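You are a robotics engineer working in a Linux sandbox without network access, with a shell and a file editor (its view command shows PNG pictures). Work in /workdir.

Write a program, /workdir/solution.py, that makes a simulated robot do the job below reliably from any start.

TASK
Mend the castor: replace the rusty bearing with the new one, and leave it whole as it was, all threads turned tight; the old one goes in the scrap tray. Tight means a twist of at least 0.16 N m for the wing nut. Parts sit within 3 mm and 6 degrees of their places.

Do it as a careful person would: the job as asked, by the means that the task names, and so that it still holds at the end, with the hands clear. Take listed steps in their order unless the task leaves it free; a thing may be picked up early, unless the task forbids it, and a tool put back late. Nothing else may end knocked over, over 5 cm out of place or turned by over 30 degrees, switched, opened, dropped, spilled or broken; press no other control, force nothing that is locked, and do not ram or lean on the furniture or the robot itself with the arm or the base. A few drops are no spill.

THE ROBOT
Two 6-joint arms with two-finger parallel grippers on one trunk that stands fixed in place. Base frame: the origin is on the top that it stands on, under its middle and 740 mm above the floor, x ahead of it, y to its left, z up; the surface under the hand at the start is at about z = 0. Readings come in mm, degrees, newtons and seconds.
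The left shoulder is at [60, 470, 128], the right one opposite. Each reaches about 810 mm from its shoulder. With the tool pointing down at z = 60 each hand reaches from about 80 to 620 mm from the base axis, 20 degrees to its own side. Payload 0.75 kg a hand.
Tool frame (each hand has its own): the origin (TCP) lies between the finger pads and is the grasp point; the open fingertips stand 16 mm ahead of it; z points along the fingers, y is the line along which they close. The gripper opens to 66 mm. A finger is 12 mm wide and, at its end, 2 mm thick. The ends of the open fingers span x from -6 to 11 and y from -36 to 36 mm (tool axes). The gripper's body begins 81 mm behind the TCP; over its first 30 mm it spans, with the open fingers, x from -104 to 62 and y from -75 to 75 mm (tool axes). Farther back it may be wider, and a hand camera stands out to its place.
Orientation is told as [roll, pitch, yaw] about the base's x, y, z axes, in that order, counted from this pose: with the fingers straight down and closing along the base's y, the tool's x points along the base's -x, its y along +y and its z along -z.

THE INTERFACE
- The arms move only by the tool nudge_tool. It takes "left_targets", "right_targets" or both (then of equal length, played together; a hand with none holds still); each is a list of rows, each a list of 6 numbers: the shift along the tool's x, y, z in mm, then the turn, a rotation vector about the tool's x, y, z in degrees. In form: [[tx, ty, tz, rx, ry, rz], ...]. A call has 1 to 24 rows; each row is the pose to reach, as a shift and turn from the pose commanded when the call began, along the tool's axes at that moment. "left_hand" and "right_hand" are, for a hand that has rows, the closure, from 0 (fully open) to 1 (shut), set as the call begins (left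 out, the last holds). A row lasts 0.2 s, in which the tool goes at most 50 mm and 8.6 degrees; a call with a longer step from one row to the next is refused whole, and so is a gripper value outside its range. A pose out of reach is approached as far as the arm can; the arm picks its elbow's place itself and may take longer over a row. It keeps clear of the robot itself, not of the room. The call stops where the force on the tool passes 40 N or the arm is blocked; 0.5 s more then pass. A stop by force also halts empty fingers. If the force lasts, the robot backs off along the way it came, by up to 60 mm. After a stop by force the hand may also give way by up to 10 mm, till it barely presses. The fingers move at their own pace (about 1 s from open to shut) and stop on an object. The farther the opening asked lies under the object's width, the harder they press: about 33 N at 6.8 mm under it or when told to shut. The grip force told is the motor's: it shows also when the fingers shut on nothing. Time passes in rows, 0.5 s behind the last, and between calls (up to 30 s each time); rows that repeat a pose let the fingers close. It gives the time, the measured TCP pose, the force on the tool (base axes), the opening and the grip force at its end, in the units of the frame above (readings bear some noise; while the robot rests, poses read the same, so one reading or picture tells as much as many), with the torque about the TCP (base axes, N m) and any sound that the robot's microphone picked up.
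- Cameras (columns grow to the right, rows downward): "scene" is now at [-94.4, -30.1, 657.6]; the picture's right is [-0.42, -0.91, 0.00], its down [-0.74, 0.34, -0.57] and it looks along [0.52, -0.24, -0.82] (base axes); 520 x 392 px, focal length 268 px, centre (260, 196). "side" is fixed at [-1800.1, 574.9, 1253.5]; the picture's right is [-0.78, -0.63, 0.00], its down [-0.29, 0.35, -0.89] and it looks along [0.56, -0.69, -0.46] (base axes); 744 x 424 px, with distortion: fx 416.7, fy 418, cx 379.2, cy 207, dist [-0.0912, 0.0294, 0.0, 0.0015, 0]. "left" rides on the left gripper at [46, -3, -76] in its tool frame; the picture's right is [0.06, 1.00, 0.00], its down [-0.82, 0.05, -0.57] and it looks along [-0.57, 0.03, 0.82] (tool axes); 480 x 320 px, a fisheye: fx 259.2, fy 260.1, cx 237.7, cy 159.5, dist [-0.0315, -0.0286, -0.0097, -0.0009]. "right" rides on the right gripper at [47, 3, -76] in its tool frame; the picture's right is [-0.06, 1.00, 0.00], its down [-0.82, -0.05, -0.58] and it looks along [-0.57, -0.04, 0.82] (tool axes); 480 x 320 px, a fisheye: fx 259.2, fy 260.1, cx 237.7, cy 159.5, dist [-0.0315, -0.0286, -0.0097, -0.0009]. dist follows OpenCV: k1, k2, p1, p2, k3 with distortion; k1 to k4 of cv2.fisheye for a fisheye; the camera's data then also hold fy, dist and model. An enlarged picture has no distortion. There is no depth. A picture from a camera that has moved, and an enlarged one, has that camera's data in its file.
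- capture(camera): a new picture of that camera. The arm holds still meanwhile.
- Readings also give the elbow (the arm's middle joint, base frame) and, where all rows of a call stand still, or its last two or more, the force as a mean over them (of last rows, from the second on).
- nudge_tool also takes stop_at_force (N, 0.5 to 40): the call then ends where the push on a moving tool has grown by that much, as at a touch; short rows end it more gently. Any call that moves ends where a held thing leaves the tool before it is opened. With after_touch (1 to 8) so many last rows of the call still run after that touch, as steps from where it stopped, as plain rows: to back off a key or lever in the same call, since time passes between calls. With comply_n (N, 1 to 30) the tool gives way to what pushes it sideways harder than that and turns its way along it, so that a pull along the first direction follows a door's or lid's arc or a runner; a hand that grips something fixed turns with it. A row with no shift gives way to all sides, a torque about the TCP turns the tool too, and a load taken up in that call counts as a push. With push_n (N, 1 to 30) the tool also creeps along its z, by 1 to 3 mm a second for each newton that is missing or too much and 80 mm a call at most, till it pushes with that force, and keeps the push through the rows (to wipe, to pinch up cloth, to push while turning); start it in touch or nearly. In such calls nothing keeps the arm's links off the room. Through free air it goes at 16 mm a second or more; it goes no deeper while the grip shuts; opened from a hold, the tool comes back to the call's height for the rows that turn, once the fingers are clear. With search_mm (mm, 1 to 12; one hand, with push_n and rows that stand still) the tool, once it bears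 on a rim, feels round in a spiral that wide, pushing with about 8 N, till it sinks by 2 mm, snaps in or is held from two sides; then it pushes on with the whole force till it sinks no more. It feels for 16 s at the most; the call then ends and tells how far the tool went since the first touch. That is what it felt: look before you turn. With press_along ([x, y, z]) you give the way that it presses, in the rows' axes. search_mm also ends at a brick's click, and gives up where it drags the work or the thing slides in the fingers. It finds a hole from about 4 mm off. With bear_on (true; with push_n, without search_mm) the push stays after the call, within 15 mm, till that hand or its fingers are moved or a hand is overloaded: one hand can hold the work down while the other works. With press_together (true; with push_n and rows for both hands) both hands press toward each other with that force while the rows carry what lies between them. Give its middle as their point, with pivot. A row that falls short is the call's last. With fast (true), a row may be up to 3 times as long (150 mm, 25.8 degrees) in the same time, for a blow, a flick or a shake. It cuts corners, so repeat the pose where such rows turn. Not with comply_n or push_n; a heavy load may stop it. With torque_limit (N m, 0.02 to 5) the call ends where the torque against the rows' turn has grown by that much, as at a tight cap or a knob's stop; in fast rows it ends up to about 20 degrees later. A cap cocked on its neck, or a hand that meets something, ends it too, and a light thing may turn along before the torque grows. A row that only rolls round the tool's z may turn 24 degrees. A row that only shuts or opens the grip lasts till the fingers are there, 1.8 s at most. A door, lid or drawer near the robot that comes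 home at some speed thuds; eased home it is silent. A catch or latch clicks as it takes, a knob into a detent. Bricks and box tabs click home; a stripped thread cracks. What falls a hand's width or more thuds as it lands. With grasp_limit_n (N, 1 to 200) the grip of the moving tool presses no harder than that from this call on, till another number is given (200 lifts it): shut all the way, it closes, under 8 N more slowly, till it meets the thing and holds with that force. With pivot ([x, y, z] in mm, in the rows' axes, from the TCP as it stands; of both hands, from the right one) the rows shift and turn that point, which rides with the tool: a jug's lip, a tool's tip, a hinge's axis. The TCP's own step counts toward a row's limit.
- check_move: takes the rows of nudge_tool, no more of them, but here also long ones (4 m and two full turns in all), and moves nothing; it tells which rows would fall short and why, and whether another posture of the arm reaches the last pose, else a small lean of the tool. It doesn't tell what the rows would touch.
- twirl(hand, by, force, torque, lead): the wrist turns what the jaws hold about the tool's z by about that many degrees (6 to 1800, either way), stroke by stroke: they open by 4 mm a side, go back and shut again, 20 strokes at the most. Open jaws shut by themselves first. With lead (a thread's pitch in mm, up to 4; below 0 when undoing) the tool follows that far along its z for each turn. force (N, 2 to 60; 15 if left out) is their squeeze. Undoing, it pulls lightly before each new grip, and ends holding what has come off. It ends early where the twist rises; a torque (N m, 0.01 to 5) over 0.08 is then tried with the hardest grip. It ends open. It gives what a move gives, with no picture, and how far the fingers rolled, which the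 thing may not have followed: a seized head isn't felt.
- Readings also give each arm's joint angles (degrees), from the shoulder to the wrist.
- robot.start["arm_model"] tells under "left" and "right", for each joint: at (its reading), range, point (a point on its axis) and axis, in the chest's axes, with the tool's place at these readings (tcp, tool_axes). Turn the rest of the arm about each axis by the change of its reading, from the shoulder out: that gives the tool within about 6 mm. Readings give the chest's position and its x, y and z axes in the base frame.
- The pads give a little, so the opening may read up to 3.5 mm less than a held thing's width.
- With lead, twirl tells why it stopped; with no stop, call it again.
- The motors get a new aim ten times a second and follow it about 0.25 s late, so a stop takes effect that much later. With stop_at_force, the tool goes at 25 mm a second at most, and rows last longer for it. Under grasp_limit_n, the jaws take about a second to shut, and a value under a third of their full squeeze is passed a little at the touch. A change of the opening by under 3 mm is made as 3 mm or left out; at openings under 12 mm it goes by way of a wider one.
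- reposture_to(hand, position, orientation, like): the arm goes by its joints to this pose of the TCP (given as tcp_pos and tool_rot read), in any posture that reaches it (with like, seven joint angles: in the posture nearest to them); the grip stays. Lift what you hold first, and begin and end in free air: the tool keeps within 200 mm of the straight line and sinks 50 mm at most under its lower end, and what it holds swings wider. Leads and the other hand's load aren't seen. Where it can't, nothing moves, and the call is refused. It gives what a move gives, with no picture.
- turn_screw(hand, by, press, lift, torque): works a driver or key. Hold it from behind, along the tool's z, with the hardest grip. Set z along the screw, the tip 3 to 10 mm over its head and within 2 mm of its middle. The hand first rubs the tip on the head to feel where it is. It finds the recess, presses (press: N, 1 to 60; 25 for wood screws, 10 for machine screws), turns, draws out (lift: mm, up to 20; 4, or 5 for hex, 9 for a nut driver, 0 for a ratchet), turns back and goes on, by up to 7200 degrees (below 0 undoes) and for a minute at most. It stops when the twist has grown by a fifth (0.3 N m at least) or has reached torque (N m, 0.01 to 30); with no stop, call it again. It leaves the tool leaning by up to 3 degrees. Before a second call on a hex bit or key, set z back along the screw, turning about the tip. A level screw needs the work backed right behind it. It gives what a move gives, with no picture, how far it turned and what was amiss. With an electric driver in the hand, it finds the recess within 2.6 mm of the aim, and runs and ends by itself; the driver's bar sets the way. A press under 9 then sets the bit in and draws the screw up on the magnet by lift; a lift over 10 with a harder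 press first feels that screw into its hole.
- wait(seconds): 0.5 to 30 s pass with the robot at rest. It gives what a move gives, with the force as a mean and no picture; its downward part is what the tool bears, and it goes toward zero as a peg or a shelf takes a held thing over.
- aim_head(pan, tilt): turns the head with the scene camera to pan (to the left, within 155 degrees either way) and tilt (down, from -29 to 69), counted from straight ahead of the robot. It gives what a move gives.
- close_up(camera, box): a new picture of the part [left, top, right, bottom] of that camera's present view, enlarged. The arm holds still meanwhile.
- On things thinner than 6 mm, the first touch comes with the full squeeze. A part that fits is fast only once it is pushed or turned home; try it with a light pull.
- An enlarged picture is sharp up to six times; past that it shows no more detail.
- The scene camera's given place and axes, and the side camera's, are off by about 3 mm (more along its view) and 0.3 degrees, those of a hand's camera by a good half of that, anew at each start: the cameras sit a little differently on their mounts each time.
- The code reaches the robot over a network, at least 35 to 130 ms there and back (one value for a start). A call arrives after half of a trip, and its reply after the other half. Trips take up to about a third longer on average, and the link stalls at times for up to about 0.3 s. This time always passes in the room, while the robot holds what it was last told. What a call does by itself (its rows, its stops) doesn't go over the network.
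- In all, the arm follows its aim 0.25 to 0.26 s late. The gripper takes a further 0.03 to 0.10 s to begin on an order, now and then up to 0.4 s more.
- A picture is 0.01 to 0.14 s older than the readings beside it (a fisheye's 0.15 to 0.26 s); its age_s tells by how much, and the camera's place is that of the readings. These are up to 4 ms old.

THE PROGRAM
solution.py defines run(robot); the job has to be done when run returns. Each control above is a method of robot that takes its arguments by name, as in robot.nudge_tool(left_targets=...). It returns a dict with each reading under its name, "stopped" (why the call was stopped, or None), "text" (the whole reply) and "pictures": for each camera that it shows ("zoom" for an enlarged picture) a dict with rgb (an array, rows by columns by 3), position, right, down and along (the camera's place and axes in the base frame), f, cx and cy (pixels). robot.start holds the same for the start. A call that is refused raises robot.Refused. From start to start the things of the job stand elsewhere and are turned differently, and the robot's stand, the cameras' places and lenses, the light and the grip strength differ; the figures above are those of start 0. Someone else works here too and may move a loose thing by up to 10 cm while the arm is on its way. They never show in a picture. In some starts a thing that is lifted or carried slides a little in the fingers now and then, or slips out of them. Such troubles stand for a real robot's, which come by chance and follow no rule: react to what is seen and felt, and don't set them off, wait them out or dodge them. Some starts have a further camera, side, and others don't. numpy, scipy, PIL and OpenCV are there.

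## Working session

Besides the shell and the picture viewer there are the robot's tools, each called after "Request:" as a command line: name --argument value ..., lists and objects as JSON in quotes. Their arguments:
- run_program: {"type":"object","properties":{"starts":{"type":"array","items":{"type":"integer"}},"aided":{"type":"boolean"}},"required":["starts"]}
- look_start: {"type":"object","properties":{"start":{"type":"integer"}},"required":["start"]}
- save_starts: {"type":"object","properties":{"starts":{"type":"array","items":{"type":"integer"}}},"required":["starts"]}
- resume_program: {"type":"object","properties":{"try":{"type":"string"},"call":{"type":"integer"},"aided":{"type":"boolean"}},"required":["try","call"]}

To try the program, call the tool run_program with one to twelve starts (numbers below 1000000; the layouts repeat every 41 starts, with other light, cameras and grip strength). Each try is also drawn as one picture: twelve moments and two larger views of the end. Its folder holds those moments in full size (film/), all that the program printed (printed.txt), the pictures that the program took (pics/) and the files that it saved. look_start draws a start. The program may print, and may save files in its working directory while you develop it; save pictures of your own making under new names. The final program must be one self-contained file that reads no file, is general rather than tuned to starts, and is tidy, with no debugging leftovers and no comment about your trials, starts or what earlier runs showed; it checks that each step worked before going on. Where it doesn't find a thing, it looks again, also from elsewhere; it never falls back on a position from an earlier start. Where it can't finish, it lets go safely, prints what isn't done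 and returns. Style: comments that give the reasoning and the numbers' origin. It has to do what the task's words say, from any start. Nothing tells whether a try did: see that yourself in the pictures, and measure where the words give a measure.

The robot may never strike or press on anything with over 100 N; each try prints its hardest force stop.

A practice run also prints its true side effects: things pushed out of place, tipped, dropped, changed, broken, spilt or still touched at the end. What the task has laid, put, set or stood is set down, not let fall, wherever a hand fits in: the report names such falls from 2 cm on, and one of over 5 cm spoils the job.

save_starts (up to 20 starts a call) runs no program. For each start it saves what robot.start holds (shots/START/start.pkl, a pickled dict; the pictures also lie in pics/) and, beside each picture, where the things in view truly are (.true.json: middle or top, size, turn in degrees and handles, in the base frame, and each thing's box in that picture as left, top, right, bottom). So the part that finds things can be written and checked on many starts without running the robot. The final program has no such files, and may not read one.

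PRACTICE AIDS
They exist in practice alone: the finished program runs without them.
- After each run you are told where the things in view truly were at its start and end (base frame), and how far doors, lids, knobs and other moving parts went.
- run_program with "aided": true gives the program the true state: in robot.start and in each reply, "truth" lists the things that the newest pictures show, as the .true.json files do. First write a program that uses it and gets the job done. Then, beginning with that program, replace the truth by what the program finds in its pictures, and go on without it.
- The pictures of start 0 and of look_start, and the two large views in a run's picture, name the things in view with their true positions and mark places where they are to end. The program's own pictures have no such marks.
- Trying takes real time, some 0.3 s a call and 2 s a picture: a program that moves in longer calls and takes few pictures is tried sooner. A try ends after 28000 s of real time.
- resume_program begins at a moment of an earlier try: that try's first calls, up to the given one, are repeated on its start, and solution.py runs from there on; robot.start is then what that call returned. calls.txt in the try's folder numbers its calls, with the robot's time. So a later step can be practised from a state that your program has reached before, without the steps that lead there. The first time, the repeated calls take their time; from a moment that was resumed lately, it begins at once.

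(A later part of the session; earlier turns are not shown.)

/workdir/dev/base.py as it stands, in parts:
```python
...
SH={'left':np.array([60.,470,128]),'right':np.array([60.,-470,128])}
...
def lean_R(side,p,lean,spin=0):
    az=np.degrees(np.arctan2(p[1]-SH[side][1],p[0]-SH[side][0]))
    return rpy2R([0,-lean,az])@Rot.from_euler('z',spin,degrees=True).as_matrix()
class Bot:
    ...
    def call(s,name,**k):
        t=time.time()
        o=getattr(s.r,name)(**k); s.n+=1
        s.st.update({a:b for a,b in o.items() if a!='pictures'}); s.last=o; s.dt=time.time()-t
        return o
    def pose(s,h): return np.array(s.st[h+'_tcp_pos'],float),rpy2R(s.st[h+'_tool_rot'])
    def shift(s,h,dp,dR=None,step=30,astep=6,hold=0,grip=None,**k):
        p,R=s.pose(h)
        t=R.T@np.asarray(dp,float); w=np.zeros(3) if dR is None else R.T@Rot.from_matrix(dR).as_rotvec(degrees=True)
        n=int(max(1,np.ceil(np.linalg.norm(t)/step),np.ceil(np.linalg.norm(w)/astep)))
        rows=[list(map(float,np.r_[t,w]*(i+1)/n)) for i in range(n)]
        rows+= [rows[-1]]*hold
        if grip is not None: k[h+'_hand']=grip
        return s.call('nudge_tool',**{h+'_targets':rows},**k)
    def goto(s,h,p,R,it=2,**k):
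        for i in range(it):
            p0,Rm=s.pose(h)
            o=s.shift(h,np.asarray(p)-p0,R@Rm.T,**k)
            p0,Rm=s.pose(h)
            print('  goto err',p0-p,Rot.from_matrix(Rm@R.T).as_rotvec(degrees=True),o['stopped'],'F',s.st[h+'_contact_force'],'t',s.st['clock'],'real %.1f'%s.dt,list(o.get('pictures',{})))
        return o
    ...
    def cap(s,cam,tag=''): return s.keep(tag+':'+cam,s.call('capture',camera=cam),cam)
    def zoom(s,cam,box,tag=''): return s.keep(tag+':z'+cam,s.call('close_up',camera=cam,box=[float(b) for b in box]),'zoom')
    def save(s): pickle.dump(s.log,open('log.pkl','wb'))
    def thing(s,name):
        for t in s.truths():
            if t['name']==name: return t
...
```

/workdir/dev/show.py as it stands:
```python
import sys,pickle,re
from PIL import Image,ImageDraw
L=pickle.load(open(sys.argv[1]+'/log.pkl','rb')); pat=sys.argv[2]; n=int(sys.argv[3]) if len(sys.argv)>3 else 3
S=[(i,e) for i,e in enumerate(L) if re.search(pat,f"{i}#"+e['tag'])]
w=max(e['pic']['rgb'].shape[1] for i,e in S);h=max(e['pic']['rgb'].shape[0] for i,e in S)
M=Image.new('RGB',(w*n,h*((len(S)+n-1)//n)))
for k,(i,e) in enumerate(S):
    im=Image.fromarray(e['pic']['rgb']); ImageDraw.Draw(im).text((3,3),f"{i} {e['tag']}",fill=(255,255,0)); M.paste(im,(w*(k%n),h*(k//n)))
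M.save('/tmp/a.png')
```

View /tmp/a.png

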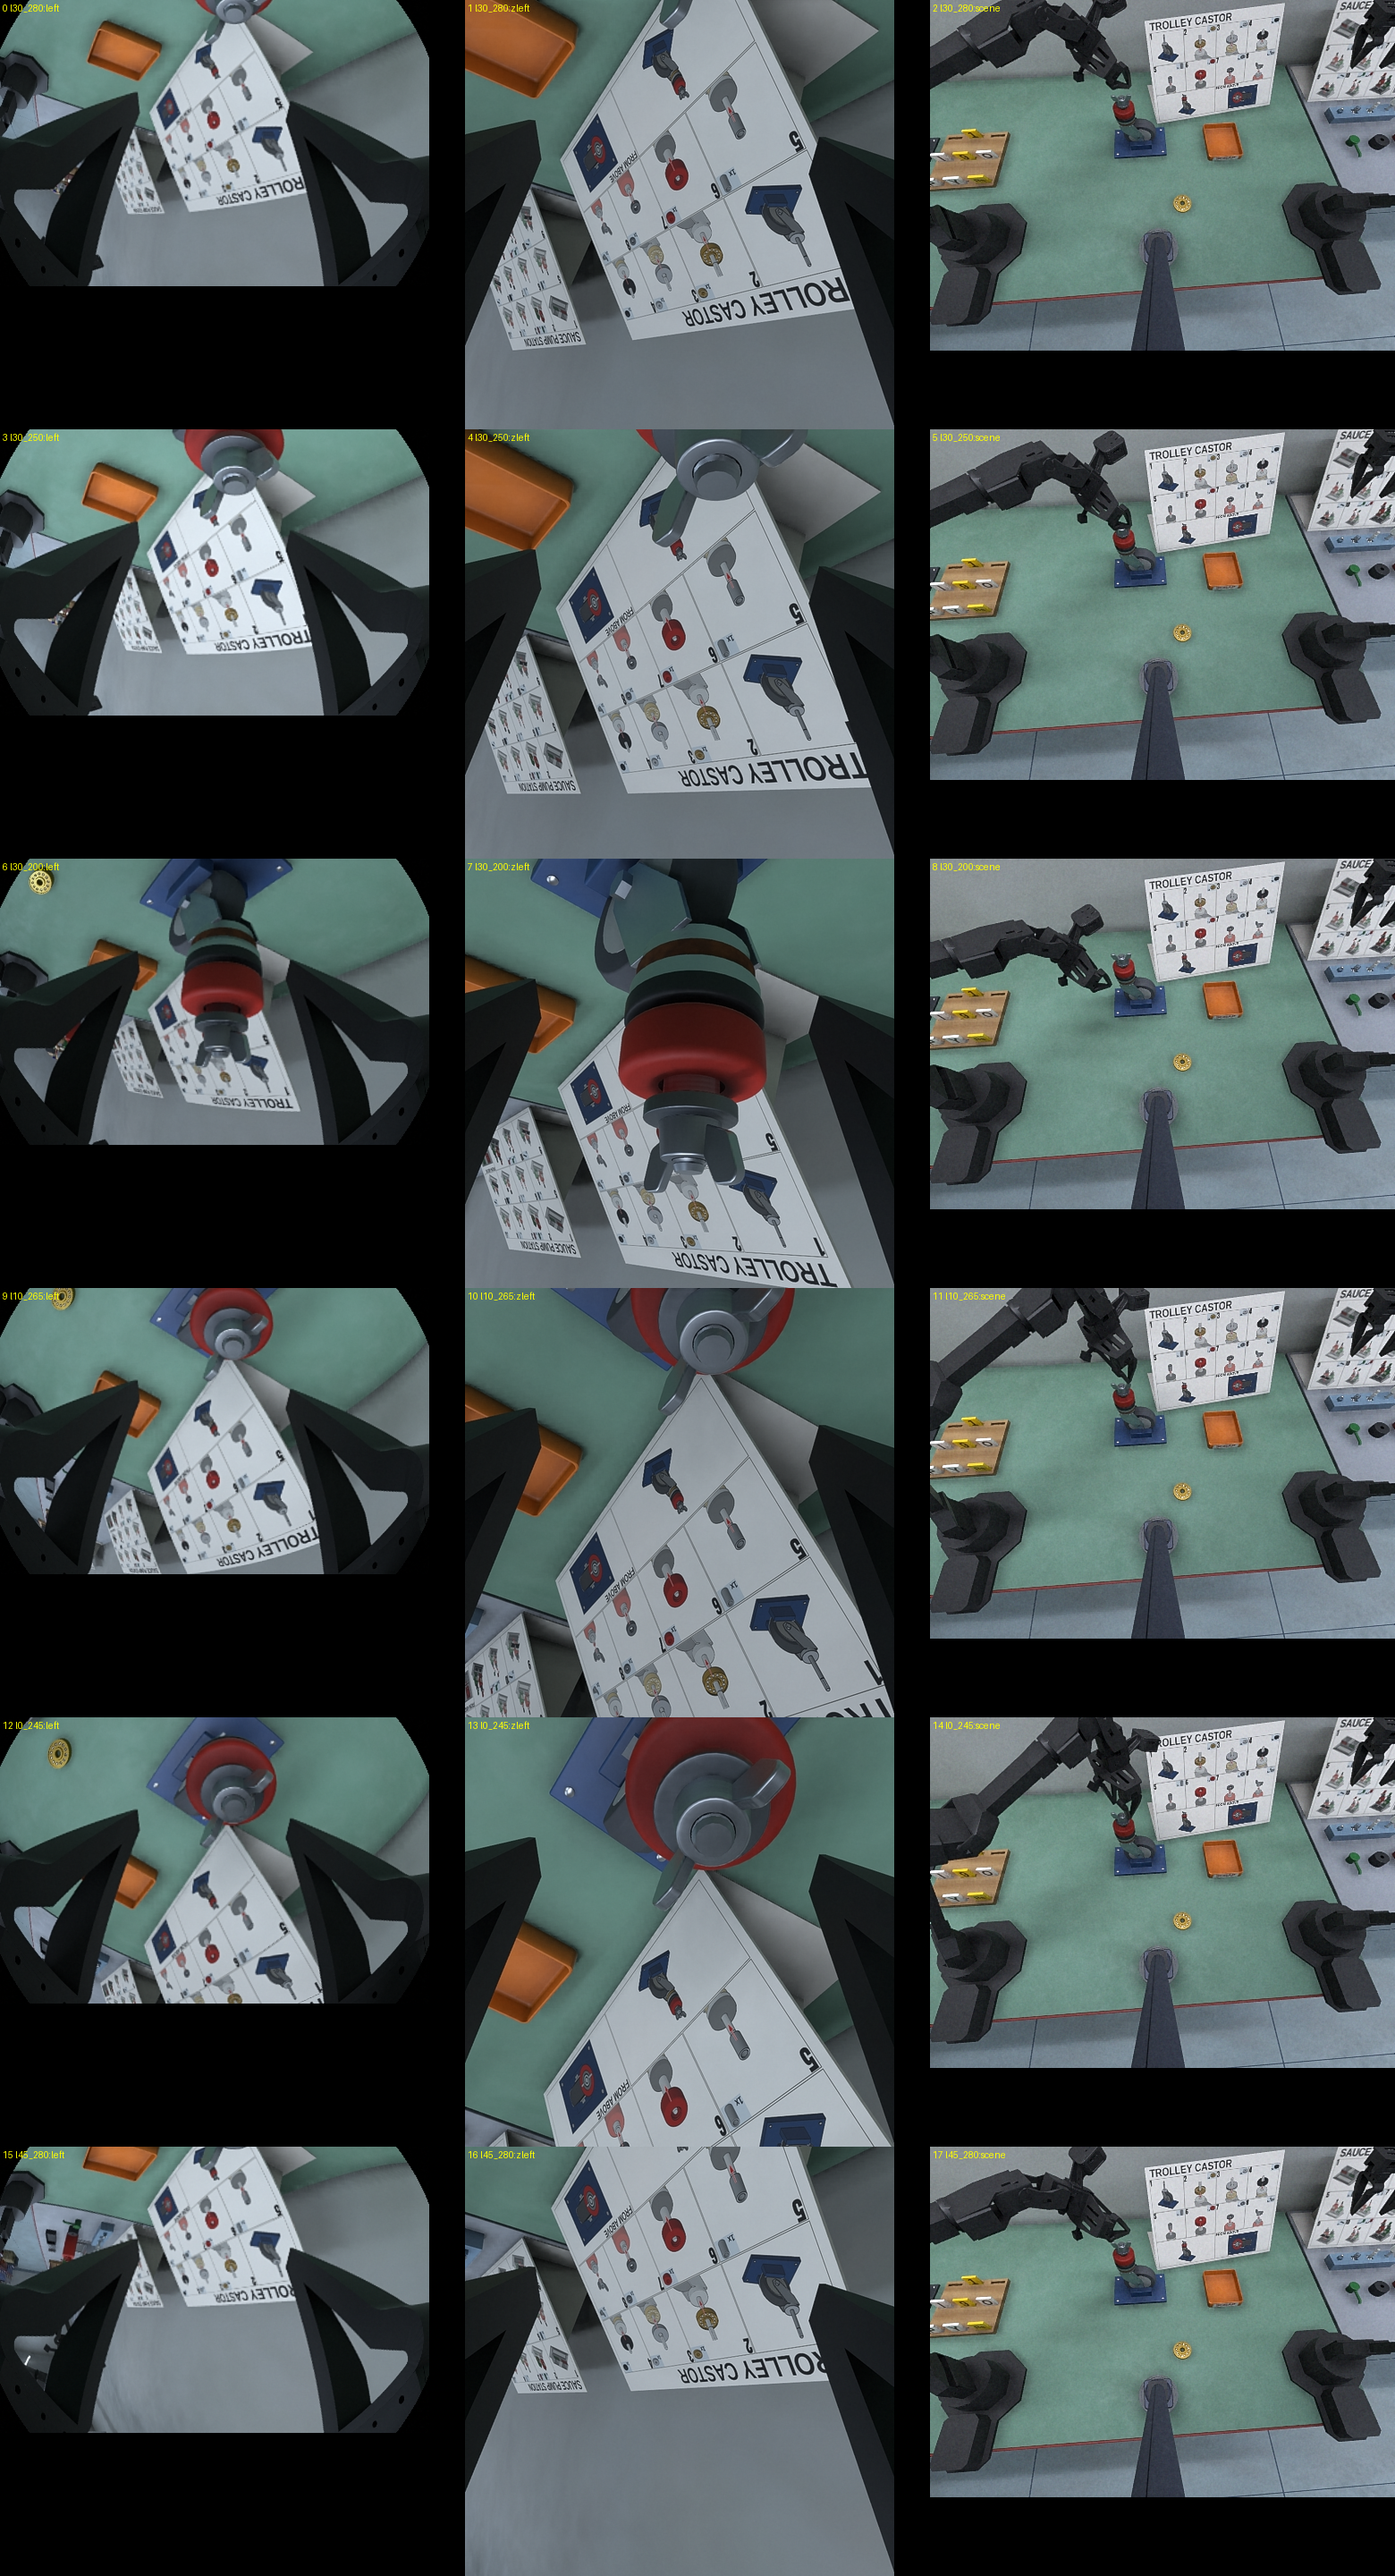

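```bash
cd /workdir/dev; python3 - <<'E'
import pickle
L=pickle.load(open('../runs/005_start1/log.pkl','rb'))
for e in L[6:8]:
    print({k:(v.shape if k=='rgb' else v) for k,v in e['pic'].items()})
    print([(t['name'],t.get('box')) for t in e['st']['truth']])
E
cat > e2.py <<'E'
def run(robot):
    b=Bot(robot); h='left'
    C=np.array(b.thing('wing nut')['centre'][:2]); c=np.r_[C,0]
    T=c+[0,0,290]; R=lean_R(h,T,25)
    b.goto(h,T,R,it=1)
    def pr(tag):
        p,Rm=b.pose(h); print(tag,'t',b.st['clock'],p-T,Rot.from_matrix(Rm@R.T).as_rotvec(degrees=True),'F',b.st[h+'_contact_force'],b.st[h+'_joint angles'])
    for i in range(2): b.call('wait',seconds=1); pr('wait')
    for i in range(2): b.shift(h,[0,0,0]); pr('zero')
    b.shift(h,[0,0,0],hold=8); pr('zero8')
    for ax in (2,0,1):
      for sg in (1,-1):
        for i in range(6):
            d=np.zeros(3); d[ax]=sg*1.5
            b.shift(h,d); pr(f'step {d}')
    for d in ([0,0,20],[0,0,-20],[20,0,0],[-20,0,0],[0,20,0],[0,-20,0]):
        b.shift(h,d,step=4,hold=0); pr(f'slow {d}')
        b.call('wait',seconds=1); pr('wait')
        b.shift(h,[0,0,0]); pr('zero')
E
cat base.py e2.py > ../solution.py
```

```text
{'position': array([259.2, 187.9, 240. ]), 'right': array([ 0.7818,  0.6231, -0.0248]), 'down': array([ 0.2863, -0.3233,  0.9019]), 'along': array([ 0.5539, -0.7122, -0.4311]), 'f': 259.2, 'cx': 237.7, 'cy': 159.5, 'fy': 260.1, 'dist': array([-0.0315, -0.0286, -0.0097, -0.0009]), 'model': 'fisheye', 'age_s': 0.192, 'rgb': (320, 480, 3)}
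[('new bearing', None), ('top race', None), ('dust cover', None), ('steel sleeve', None), ('red bumper', None), ('thick washer', None), ('wing nut', None), ('rusty bearing', None), ('castor scrap', None), ('green pump head', None), ('pump spring', None), ('scrap tray', None), ('screw collar', None), ('draining block', None), ('leaflet', None), ('pump plunger', None)]
{'position': array([259.2, 187.9, 240. ]), 'right': array([ 0.7818,  0.6231, -0.0248]), 'down': array([ 0.2863, -0.3233,  0.9019]), 'along': array([ 0.5539, -0.7122, -0.4311]), 'f': 455.7, 'cx': 234.2, 'cy': 238.8, 'age_s': 0.192, 'rgb': (480, 480, 3)}
[('new bearing', None), ('top race', None), ('dust cover', None), ('steel sleeve', None), ('red bumper', None), ('thick washer', None), ('wing nut', None), ('rusty bearing', None), ('castor scrap', None), ('green pump head', None), ('pump spring', None), ('scrap tray', None), ('screw collar', None), ('draining block', None), ('leaflet', None), ('pump plunger', None)]
```

Request:
run_program --starts '[1]' --aided true

```text
start 1: the program ran to its end; ended at 64 s after 60 calls; force stops 0; side effects: none; picture: runs/006_start1/film.png
truly, at the start (base frame, mm): new bearing middle [126.0, -77.0, 5.0], turned 18.0 degrees; top race middle [350.0, 70.0, 141.0], turned -90.0 degrees; dust cover middle [350.0, 70.0, 151.0], turned -90.0 degrees; steel sleeve middle [350.0, 70.0, 172.0], turned -90.0 degrees; red bumper middle [350.0, 70.0, 168.0], turned -90.0 degrees; thick washer middle [350.0, 70.0, 190.0], turned -90.0 degrees; wing nut middle [350.0, 70.0, 206.0], turned -90.0 degrees; rusty bearing middle [350.0, 70.0, 133.0], turned -90.0 degrees; castor scrap top [330.0, -230.0, 4.0], turned -90.0 degrees; letter o tile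 middle [320.0, 515.0, 29.0], turned -90.0 degrees; rupee tile middle [235.0, 515.0, 29.0], turned -90.0 degrees; figure nine tile middle [320.0, 585.0, 29.0], turned -90.0 degrees; letter y tile middle [235.0, 585.0, 29.0], turned -90.0 degrees; figure one tile middle [405.0, 585.0, 29.0], turned -90.0 degrees; tile stand middle [320.0, 585.0, 8.0], turned -90.0 degrees; letter i tile middle [320.0, 655.0, 29.0], turned -90.0 degrees
truly, at the end (base frame, mm): new bearing middle [126.0, -77.0, 5.0], turned 18.0 degrees; top race middle [350.0, 70.0, 141.0], turned -90.0 degrees; dust cover middle [350.0, 70.0, 151.0], turned -90.0 degrees; steel sleeve middle [350.0, 70.0, 172.0], turned -90.0 degrees; red bumper middle [350.0, 70.0, 168.0], turned -90.0 degrees; thick washer middle [350.0, 70.0, 190.0], turned -90.0 degrees; wing nut middle [350.0, 70.0, 206.0], turned -90.0 degrees; rusty bearing middle [350.0, 70.0, 133.0], turned -90.0 degrees; castor scrap top [330.0, -230.0, 4.0], turned -90.0 degrees; green pump head middle [277.0, -660.0, 14.0], turned -90.0 degrees; pump spring middle [410.0, -705.0, 34.0], turned -90.0 degrees; scrap tray middle [330.0, -230.0, 14.0], turned -90.0 degrees; leaflet middle [551.0, -216.0, 133.0], turned -82.0 degrees; screw collar middle [290.0, -745.0, 14.0], turned -90.0 degrees; draining block middle [410.0, -735.0, 20.0], turned -90.0 degrees; pump plunger middle [410.0, -760.0, 41.0], turned -90.0 degrees
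t 37.8 [ 0.4  5.  -9.7] [ 1.6  0.2 -0.1] F [-3.7, 6.0, -6.7] [53.9, 10.8, 0.0, 69.2, -0.5, 76.4, -0.5]
step [ 0.  -1.5  0. ] t 38.6 [ 0.5  4.9 -9. ] [ 1.5  0.2 -0.1] F [-4.9, 7.5, -6.0] [53.9, 10.8, 0.0, 69.1, -0.6, 76.4, -0.5]
step [ 0.  -1.5  0. ] t 39.4 [ 1.7  3.6 -5.8] [ 1.2 -0.1 -0.1] F [-4.7, 9.8, -7.0] [53.9, 11.1, 0.0, 68.3, -0.6, 76.6, -0.4]
step [ 0.  -1.5  0. ] t 40.2 [ 1.5  2.2 -5.2] [ 1.2 -0.1 -0.1] F [-6.7, 10.7, -7.1] [54.0, 11.3, 0.0, 67.9, -0.7, 76.8, -0.3]
slow [0, 0, 20] t 41.8 [ 1.   2.8 14.1] [ 1.2 -0.1 -0. ] F [-6.2, 10.0, -8.0] [54.0, 12.1, 0.0, 63.0, -0.7, 80.9, -0.3]
wait t 43.4 [ 1.   2.6 14.3] [ 1.2 -0.1 -0. ] F [-6.1, 8.7, -7.6] [54.1, 12.1, 0.0, 62.9, -0.7, 80.9, -0.3]
zero t 44.2 [ 1.   2.5 14.4] [ 1.2 -0.1 -0. ] F [-5.1, 8.7, -7.4] [54.1, 12.1, 0.0, 62.9, -0.7, 80.9, -0.3]
slow [0, 0, -20] t 45.8 [ 3.1 -0.5 -7.5] [ 1.4 -0.  -0.1] F [5.9, -7.5, 6.3] [54.1, 12.0, 0.0, 67.2, -0.7, 76.9, -0.3]
wait t 47.4 [ 2.9 -0.4 -7.8] [ 1.4 -0.  -0.2] F [6.6, -7.4, 5.4] [54.1, 12.0, 0.0, 67.3, -0.7, 76.9, -0.3]
zero t 48.2 [ 2.9 -0.4 -7.9] [ 1.4 -0.  -0.2] F [6.1, -6.8, 4.6] [54.1, 12.0, 0.0, 67.3, -0.7, 76.9, -0.3]
slow [20, 0, 0] t 49.9 [17.4  0.1 -5.1] [ 1.2 -0.  -0.1] F [-8.4, 9.0, -7.2] [52.4, 13.9, 0.0, 64.1, 0.0, 78.0, -1.9]
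wait t 51.5 [17.7 -0.1 -5.2] [ 1.2 -0.  -0.1] F [-6.5, 7.7, -4.9] [52.4, 13.9, 0.0, 64.1, 0.1, 78.0, -2.0]
zero t 52.3 [17.8 -0.1 -5.2] [ 1.2 -0.  -0.1] F [-6.9, 7.0, -5.1] [52.4, 13.9, 0.0, 64.1, 0.1, 78.0, -2.0]
slow [-20, 0, 0] t 53.9 [  4.8  -1.5 -10.9] [ 1.6  0.3 -0.1] F [9.0, -11.1, 5.8] [54.0, 12.6, 0.0, 66.9, -0.6, 77.0, -0.4]
wait t 55.5 [  4.7  -1.4 -10.9] [ 1.6  0.3 -0.1] F [8.2, -9.9, 5.2] [54.0, 12.6, 0.0, 67.0, -0.6, 77.0, -0.4]
zero t 56.3 [  4.6  -1.4 -10.9] [ 1.6  0.3 -0.1] F [8.4, -9.2, 6.3] [54.0, 12.6, 0.0, 67.0, -0.6, 77.0, -0.4]
slow [0, 20, 0] t 58.0 [  1.1  16.5 -10.4] [ 1.6  0.3 -0.1] F [7.2, -10.3, 5.4] [52.8, 9.0, 0.0, 71.9, -0.1, 75.6, -1.6]
wait t 59.5 [  1.   16.7 -10.4] [ 1.6  0.3 -0.1] F [6.6, -10.2, 4.8] [52.8, 8.9, 0.0, 72.0, -0.1, 75.6, -1.6]
zero t 60.4 [  1.   16.8 -10.4] [ 1.6  0.3 -0.1] F [6.4, -10.1, 5.9] [52.8, 8.9, 0.0, 72.0, -0.1, 75.6, -1.6]
slow [0, -20, 0] t 62.0 [ 1.   2.6 -6.1] [ 1.2 -0.1 -0.1] F [-5.7, 9.5, -7.1] [54.0, 11.1, 0.0, 68.2, -0.7, 76.6, -0.3]
wait t 63.6 [ 1.1  2.3 -5.9] [ 1.2 -0.1 -0.1] F [-6.0, 8.5, -6.2] [54.1, 11.2, 0.0, 68.1, -0.7, 76.7, -0.3]
zero t 64.4 [ 1.1  2.2 -5.8] [ 1.2 -0.1 -0.1] F [-5.4, 8.4, -6.2] [54.1, 11.2, 0.0, 68.1, -0.7, 76.7, -0.3]
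```

```bash
cd /workdir; cat $(ls -d runs/* | tail -1)/printed.txt
```

```text
  goto err [-0.5  2.6 -5.9] [1.4 0.2 0.3] None F [-7.0, 8.9, -6.2] t 3.5 real 2.0 []
wait t 5.1 [ 0.   2.1 -5.4] [1.3 0.1 0.3] F [-6.2, 8.1, -5.4] [54.3, 11.3, 0.0, 67.9, -0.9, 77.1, 0.3]
wait t 6.7 [ 0.1  1.9 -5.2] [1.3 0.1 0.2] F [-5.9, 6.8, -4.6] [54.3, 11.3, 0.0, 67.8, -0.9, 77.0, 0.3]
zero t 7.5 [ 0.1  1.8 -5.1] [1.3 0.1 0.2] F [-6.0, 8.1, -4.8] [54.3, 11.3, 0.0, 67.8, -0.9, 77.0, 0.2]
zero t 8.3 [ 0.2  1.7 -5.1] [1.3 0.1 0.2] F [-5.3, 6.9, -4.4] [54.3, 11.3, 0.0, 67.8, -0.9, 77.0, 0.2]
zero8 t 10.8 [ 0.4  1.6 -4.9] [ 1.2 -0.   0.2] F [-4.2, 5.8, -2.7] [54.3, 11.3, 0.0, 67.7, -0.9, 77.0, 0.2]
step [0.  0.  1.5] t 11.6 [ 0.2  1.8 -5. ] [1.3 0.1 0.2] F [-5.1, 6.9, -6.5] [54.3, 11.3, 0.0, 67.7, -0.9, 77.1, 0.2]
step [0.  0.  1.5] t 12.4 [ 0.   2.1 -4.6] [1.4 0.1 0.2] F [-5.8, 7.3, -7.0] [54.3, 11.3, 0.0, 67.6, -0.8, 77.3, 0.2]
step [0.  0.  1.5] t 13.2 [ 0.1  1.6 -0.6] [ 1.2 -0.1  0.2] F [-7.0, 9.7, -7.3] [54.3, 11.4, 0.0, 66.7, -0.8, 77.8, 0.2]
step [0.  0.  1.5] t 14.1 [ 0.   1.7 -0.6] [ 1.2 -0.   0.2] F [-5.4, 8.4, -5.1] [54.3, 11.4, 0.0, 66.7, -0.8, 77.9, 0.2]
step [0.  0.  1.5] t 14.9 [0.1 1.7 2. ] [ 1.2 -0.1  0.2] F [-7.0, 9.2, -7.2] [54.3, 11.5, 0.0, 66.1, -0.8, 78.3, 0.2]
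step [0.  0.  1.5] t 15.7 [0.1 1.6 3.5] [ 1.2 -0.1  0.2] F [-7.0, 9.7, -7.2] [54.3, 11.6, 0.0, 65.7, -0.8, 78.7, 0.2]
step [ 0.   0.  -1.5] t 16.5 [0.2 1.5 3.6] [ 1.2 -0.1  0.2] F [-3.7, 5.2, -3.1] [54.3, 11.6, 0.0, 65.7, -0.8, 78.6, 0.2]
step [ 0.   0.  -1.5] t 17.3 [0.7 0.4 4. ] [ 0.8 -0.3  0.2] F [0.5, 0.5, 3.3] [54.3, 11.6, 0.0, 65.7, -0.8, 78.3, 0.2]
step [ 0.   0.  -1.5] t 18.1 [1.1 0.  3.3] [ 0.7 -0.4  0.2] F [1.4, -2.4, 5.4] [54.3, 11.6, 0.0, 65.8, -0.8, 78.0, 0.2]
step [ 0.   0.  -1.5] t 18.9 [0.9 0.2 0.3] [ 0.9 -0.2  0.2] F [3.3, -4.1, 5.7] [54.3, 11.6, 0.0, 66.4, -0.8, 77.7, 0.2]
step [ 0.   0.  -1.5] t 19.8 [ 0.9  0.1 -2. ] [ 1.  -0.2  0.1] F [4.0, -4.1, 5.5] [54.3, 11.6, 0.0, 66.8, -0.8, 77.3, 0.2]
step [ 0.   0.  -1.5] t 20.6 [ 1.1 -0.3 -3.6] [ 1.  -0.2  0.1] F [3.2, -5.0, 5.1] [54.3, 11.6, 0.0, 67.2, -0.8, 77.0, 0.2]
step [1.5 0.  0. ] t 21.5 [ 0.9 -0.4 -3.7] [ 1.  -0.2 -0. ] F [-2.8, 2.7, -2.0] [54.3, 11.6, 0.0, 67.1, -0.8, 77.0, 0.1]
step [1.5 0.  0. ] t 22.3 [ 0.7 -0.6 -3.7] [ 1.  -0.2 -0.1] F [-3.5, 3.2, -2.3] [54.3, 11.6, 0.0, 67.1, -0.7, 77.0, -0.1]
step [1.5 0.  0. ] t 23.1 [ 2.1 -0.5 -4.6] [ 1.1 -0.1 -0.1] F [-7.2, 8.6, -5.6] [54.2, 11.8, 0.0, 67.1, -0.6, 77.0, -0.2]
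step [1.5 0.  0. ] t 23.9 [ 2.6 -1.  -5.1] [ 1.2 -0.1 -0.2] F [-6.1, 7.5, -6.8] [54.1, 12.0, 0.0, 66.8, -0.6, 77.1, -0.3]
step [1.5 0.  0. ] t 24.7 [ 4.3 -0.1 -5.4] [ 1.2 -0.1 -0.1] F [-7.1, 9.5, -7.4] [53.9, 12.1, 0.0, 66.7, -0.5, 77.1, -0.5]
step [1.5 0.  0. ] t 25.6 [ 5.8  0.  -5.5] [ 1.2 -0.1 -0.1] F [-7.2, 7.5, -4.7] [53.7, 12.2, 0.0, 66.6, -0.5, 77.2, -0.7]
step [-1.5  0.   0. ] t 26.4 [ 6.4 -0.6 -6.6] [ 1.2 -0.  -0.1] F [-6.1, 6.7, -4.7] [53.7, 12.4, 0.0, 66.5, -0.4, 77.2, -0.7]
step [-1.5  0.   0. ] t 27.2 [ 6.5 -0.6 -6.6] [ 1.2 -0.  -0.1] F [-1.5, 1.4, 1.1] [53.7, 12.4, 0.0, 66.5, -0.4, 77.1, -0.7]
step [-1.5  0.   0. ] t 28.0 [ 6.5 -0.5 -6.6] [ 1.2 -0.  -0.1] F [1.7, -2.3, 2.5] [53.7, 12.4, 0.0, 66.5, -0.4, 77.1, -0.7]
step [-1.5  0.   0. ] t 28.8 [ 6.5 -0.4 -7.3] [ 1.2 -0.  -0.1] F [7.4, -6.4, 5.7] [53.7, 12.4, 0.0, 66.6, -0.5, 77.0, -0.7]
step [-1.5  0.   0. ] t 29.6 [ 5.9 -0.2 -8. ] [ 1.4  0.1 -0.1] F [7.4, -7.4, 5.0] [53.7, 12.4, 0.0, 66.8, -0.5, 77.0, -0.6]
step [-1.5  0.   0. ] t 30.4 [  4.3  -0.7 -10. ] [ 1.6  0.2 -0.1] F [8.5, -9.8, 5.9] [54.0, 12.3, 0.0, 67.1, -0.6, 76.9, -0.4]
step [0.  1.5 0. ] t 31.2 [  3.8   0.3 -11.9] [ 1.6  0.3 -0.1] F [9.0, -10.1, 5.9] [54.0, 12.1, 0.0, 67.8, -0.6, 76.7, -0.4]
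step [0.  1.5 0. ] t 32.0 [  3.1   0.7 -11.1] [ 1.6  0.3 -0.1] F [8.1, -11.2, 5.8] [54.0, 11.9, 0.0, 67.9, -0.7, 76.6, -0.4]
step [0.  1.5 0. ] t 32.9 [  2.1   2.2 -10.9] [ 1.6  0.3 -0.1] F [7.8, -11.2, 6.3] [54.0, 11.6, 0.0, 68.4, -0.7, 76.5, -0.4]
step [0.  1.5 0. ] t 33.7 [  1.7   2.4 -10.1] [ 1.6  0.2 -0.1] F [7.4, -12.2, 5.9] [54.0, 11.4, 0.0, 68.5, -0.7, 76.5, -0.4]
step [0.  1.5 0. ] t 34.5 [  0.6   3.5 -11.1] [ 1.6  0.3 -0.1] F [6.5, -11.3, 6.1] [54.0, 11.1, 0.0, 69.0, -0.6, 76.4, -0.4]
step [0.  1.5 0. ] t 35.3 [  0.5   4.8 -11.6] [ 1.6  0.3 -0.1] F [7.2, -11.8, 5.4] [53.9, 10.9, 0.0, 69.4, -0.5, 76.2, -0.5]
step [ 0.  -1.5  0. ] t 36.1 [  0.5   5.  -11.3] [ 1.6  0.3 -0.1] F [4.8, -7.5, 2.8] [53.9, 10.9, 0.0, 69.5, -0.5, 76.2, -0.5]
step [ 0.  -1.5  0. ] t 36.9 [  0.5   5.1 -11.2] [ 1.6  0.3 -0.1] F [-0.7, 0.2, -3.0] [53.9, 10.8, 0.0, 69.4, -0.5, 76.3, -0.5]
step [ 0.  -1.5  0. ] t 37.8 [ 0.4  5.  -9.7] [ 1.6  0.2 -0.1] F [-3.7, 6.0, -6.7] [53.9, 10.8, 0.0, 69.2, -0.5, 76.4, -0.5]
step [ 0.  -1.5  0. ] t 38.6 [ 0.5  4.9 -9. ] [ 1.5  0.2 -0.1] F [-4.9, 7.5, -6.0] [53.9, 10.8, 0.0, 69.1, -0.6, 76.4, -0.5]
step [ 0.  -1.5  0. ] t 39.4 [ 1.7  3.6 -5.8] [ 1.2 -0.1 -0.1] F [-4.7, 9.8, -7.0] [53.9, 11.1, 0.0, 68.3, -0.6, 76.6, -0.4]
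step [ 0.  -1.5  0. ] t 40.2 [ 1.5  2.2 -5.2] [ 1.2 -0.1 -0.1] F [-6.7, 10.7, -7.1] [54.0, 11.3, 0.0, 67.9, -0.7, 76.8, -0.3]
slow [0, 0, 20] t 41.8 [ 1.   2.8 14.1] [ 1.2 -0.1 -0. ] F [-6.2, 10.0, -8.0] [54.0, 12.1, 0.0, 63.0, -0.7, 80.9, -0.3]
wait t 43.4 [ 1.   2.6 14.3] [ 1.2 -0.1 -0. ] F [-6.1, 8.7, -7.6] [54.1, 12.1, 0.0, 62.9, -0.7, 80.9, -0.3]
zero t 44.2 [ 1.   2.5 14.4] [ 1.2 -0.1 -0. ] F [-5.1, 8.7, -7.4] [54.1, 12.1, 0.0, 62.9, -0.7, 80.9, -0.3]
slow [0, 0, -20] t 45.8 [ 3.1 -0.5 -7.5] [ 1.4 -0.  -0.1] F [5.9, -7.5, 6.3] [54.1, 12.0, 0.0, 67.2, -0.7, 76.9, -0.3]
wait t 47.4 [ 2.9 -0.4 -7.8] [ 1.4 -0.  -0.2] F [6.6, -7.4, 5.4] [54.1, 12.0, 0.0, 67.3, -0.7, 76.9, -0.3]
zero t 48.2 [ 2.9 -0.4 -7.9] [ 1.4 -0.  -0.2] F [6.1, -6.8, 4.6] [54.1, 12.0, 0.0, 67.3, -0.7, 76.9, -0.3]
slow [20, 0, 0] t 49.9 [17.4  0.1 -5.1] [ 1.2 -0.  -0.1] F [-8.4, 9.0, -7.2] [52.4, 13.9, 0.0, 64.1, 0.0, 78.0, -1.9]
wait t 51.5 [17.7 -0.1 -5.2] [ 1.2 -0.  -0.1] F [-6.5, 7.7, -4.9] [52.4, 13.9, 0.0, 64.1, 0.1, 78.0, -2.0]
zero t 52.3 [17.8 -0.1 -5.2] [ 1.2 -0.  -0.1] F [-6.9, 7.0, -5.1] [52.4, 13.9, 0.0, 64.1, 0.1, 78.0, -2.0]
slow [-20, 0, 0] t 53.9 [  4.8  -1.5 -10.9] [ 1.6  0.3 -0.1] F [9.0, -11.1, 5.8] [54.0, 12.6, 0.0, 66.9, -0.6, 77.0, -0.4]
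wait t 55.5 [  4.7  -1.4 -10.9] [ 1.6  0.3 -0.1] F [8.2, -9.9, 5.2] [54.0, 12.6, 0.0, 67.0, -0.6, 77.0, -0.4]
zero t 56.3 [  4.6  -1.4 -10.9] [ 1.6  0.3 -0.1] F [8.4, -9.2, 6.3] [54.0, 12.6, 0.0, 67.0, -0.6, 77.0, -0.4]
slow [0, 20, 0] t 58.0 [  1.1  16.5 -10.4] [ 1.6  0.3 -0.1] F [7.2, -10.3, 5.4] [52.8, 9.0, 0.0, 71.9, -0.1, 75.6, -1.6]
wait t 59.5 [  1.   16.7 -10.4] [ 1.6  0.3 -0.1] F [6.6, -10.2, 4.8] [52.8, 8.9, 0.0, 72.0, -0.1, 75.6, -1.6]
zero t 60.4 [  1.   16.8 -10.4] [ 1.6  0.3 -0.1] F [6.4, -10.1, 5.9] [52.8, 8.9, 0.0, 72.0, -0.1, 75.6, -1.6]
slow [0, -20, 0] t 62.0 [ 1.   2.6 -6.1] [ 1.2 -0.1 -0.1] F [-5.7, 9.5, -7.1] [54.0, 11.1, 0.0, 68.2, -0.7, 76.6, -0.3]
wait t 63.6 [ 1.1  2.3 -5.9] [ 1.2 -0.1 -0.1] F [-6.0, 8.5, -6.2] [54.1, 11.2, 0.0, 68.1, -0.7, 76.7, -0.3]
zero t 64.4 [ 1.1  2.2 -5.8] [ 1.2 -0.1 -0.1] F [-5.4, 8.4, -6.2] [54.1, 11.2, 0.0, 68.1, -0.7, 76.7, -0.3]
```

```bash
cd /workdir/dev; cat > e3.py <<'E'
def run(robot):
    b=Bot(robot); h='left'
    C=np.array(b.thing('wing nut')['centre'][:2]); c=np.r_[C,0]
    u=C-SH[h][:2]; u/=np.linalg.norm(u); u=np.r_[u,0]
    T=c+[0,0,230]-u*80; b.goto(h,T,lean_R(h,T,55),it=1)
    for z in (200,150):
        T=c+[0,0,z]-u*70; b.goto(h,T,lean_R(h,T,55),it=2)
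        b.cap(h,f's{z}')
        b.zoom(h,[140,60,340,260],f's{z}')
        b.zoom(h,[180,110,300,230],f's{z}')
    T=c+[0,0,230]-u*80; b.goto(h,T,lean_R(h,T,30),it=1)
    T=np.array([170,150,150.]); b.goto(h,T,lean_R(h,T,20),it=1)
    for g in (0,.35,.7,1):
        b.shift(h,[0,0,0],grip=g); print(g,b.st[h+'_finger_gap'],b.st['clock'],b.st[h+'_gripper_force'])
        b.cap(h,f'g{g}')
    b.zoom(h,[180,70,300,190],f'g1')
    b.save()
E
cat base.py e3.py > ../solution.py
```

```text
(no output)
```

Request:
run_program --starts '[1]' --aided true

```text
start 1: the program ran to its end; ended at 16 s after 22 calls; force stops 0; side effects: none; picture: runs/007_start1/film.png
truly, at the start (base frame, mm): new bearing middle [126.0, -77.0, 5.0], turned 18.0 degrees; top race middle [350.0, 70.0, 141.0], turned -90.0 degrees; dust cover middle [350.0, 70.0, 151.0], turned -90.0 degrees; steel sleeve middle [350.0, 70.0, 172.0], turned -90.0 degrees; red bumper middle [350.0, 70.0, 168.0], turned -90.0 degrees; thick washer middle [350.0, 70.0, 190.0], turned -90.0 degrees; wing nut middle [350.0, 70.0, 206.0], turned -90.0 degrees; rusty bearing middle [350.0, 70.0, 133.0], turned -90.0 degrees; castor scrap top [330.0, -230.0, 4.0], turned -90.0 degrees; letter o tile middle [320.0, 515.0, 29.0], turned -90.0 degrees; rupee tile middle [235.0, 515.0, 29.0], turned -90.0 degrees; figure nine tile middle [320.0, 585.0, 29.0], turned -90.0 degrees; letter y tile middle [235.0, 585.0, 29.0], turned -90.0 degrees; figure one tile middle [405.0, 585.0, 29.0], turned -90.0 degrees; tile stand middle [320.0, 585.0, 8.0], turned -90.0 degrees; letter i tile middle [320.0, 655.0, 29.0], turned -90.0 degrees
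truly, at the end (base frame, mm): new bearing middle [126.0, -77.0, 5.0], turned 18.0 degrees; top race middle [350.0, 70.0, 141.0], turned -90.0 degrees; dust cover middle [350.0, 70.0, 151.0], turned -90.0 degrees; steel sleeve middle [350.0, 70.0, 172.0], turned -90.0 degrees; red bumper middle [350.0, 70.0, 168.0], turned -90.0 degrees; thick washer middle [350.0, 70.0, 190.0], turned -90.0 degrees; wing nut middle [350.0, 70.0, 206.0], turned -90.0 degrees; rusty bearing middle [350.0, 70.0, 133.0], turned -90.0 degrees; castor scrap top [330.0, -230.0, 4.0], turned -90.0 degrees; green pump head middle [277.0, -660.0, 14.0], turned -90.0 degrees; pump spring middle [410.0, -705.0, 34.0], turned -90.0 degrees; scrap tray middle [330.0, -230.0, 14.0], turned -90.0 degrees; rupee tile middle [235.0, 515.0, 29.0], turned -90.0 degrees; screw collar middle [290.0, -745.0, 14.0], turned -90.0 degrees; draining block middle [410.0, -735.0, 20.0], turned -90.0 degrees; leaflet middle [551.0, -216.0, 133.0], turned -82.0 degrees
  goto err [1.5 2.2 0.9] [ 0.8 -0.1  0.5] None F [1.3, -0.3, 4.1] t 3.2 real 1.7 []
  goto err [-0.2 -1.   0.6] [ 0.1 -0.2 -0.3] None F [1.7, -0.5, 4.4] t 4.2 real 0.6 []
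  goto err [-0.5 -0.7 -0.5] [ 0.1 -0.2 -0.3] None F [1.1, 0.1, 4.3] t 5.0 real 0.5 []
  goto err [-2.2 -2.5  0.1] [-0.4  0.3  0. ] None F [0.8, -1.0, 4.6] t 6.4 real 0.7 []
  goto err [ 0.4  0.  -1.6] [ 0. -0.  0.] None F [-0.1, -0.3, 0.9] t 7.2 real 0.5 []
  goto err [ 1.5  6.5 -5.8] [0.4 0.2 0.5] None F [-3.9, 6.9, -3.5] t 9.2 real 0.9 []
  goto err [ 3.2 -4.   2.1] [ 0.2 -0.1 -0.3] None F [3.6, -7.8, 0.6] t 11.0 real 1.0 []
0 66.0 11.8 0.0
0.35 43.1 12.9 0.1
0.7 20.1 14.2 0.0
1 0.0 15.6 25.9
```

```bash
cd /workdir; python3 dev/show.py $(ls -d runs/* | tail -1) '.' 3
```

```text
(no output)
```

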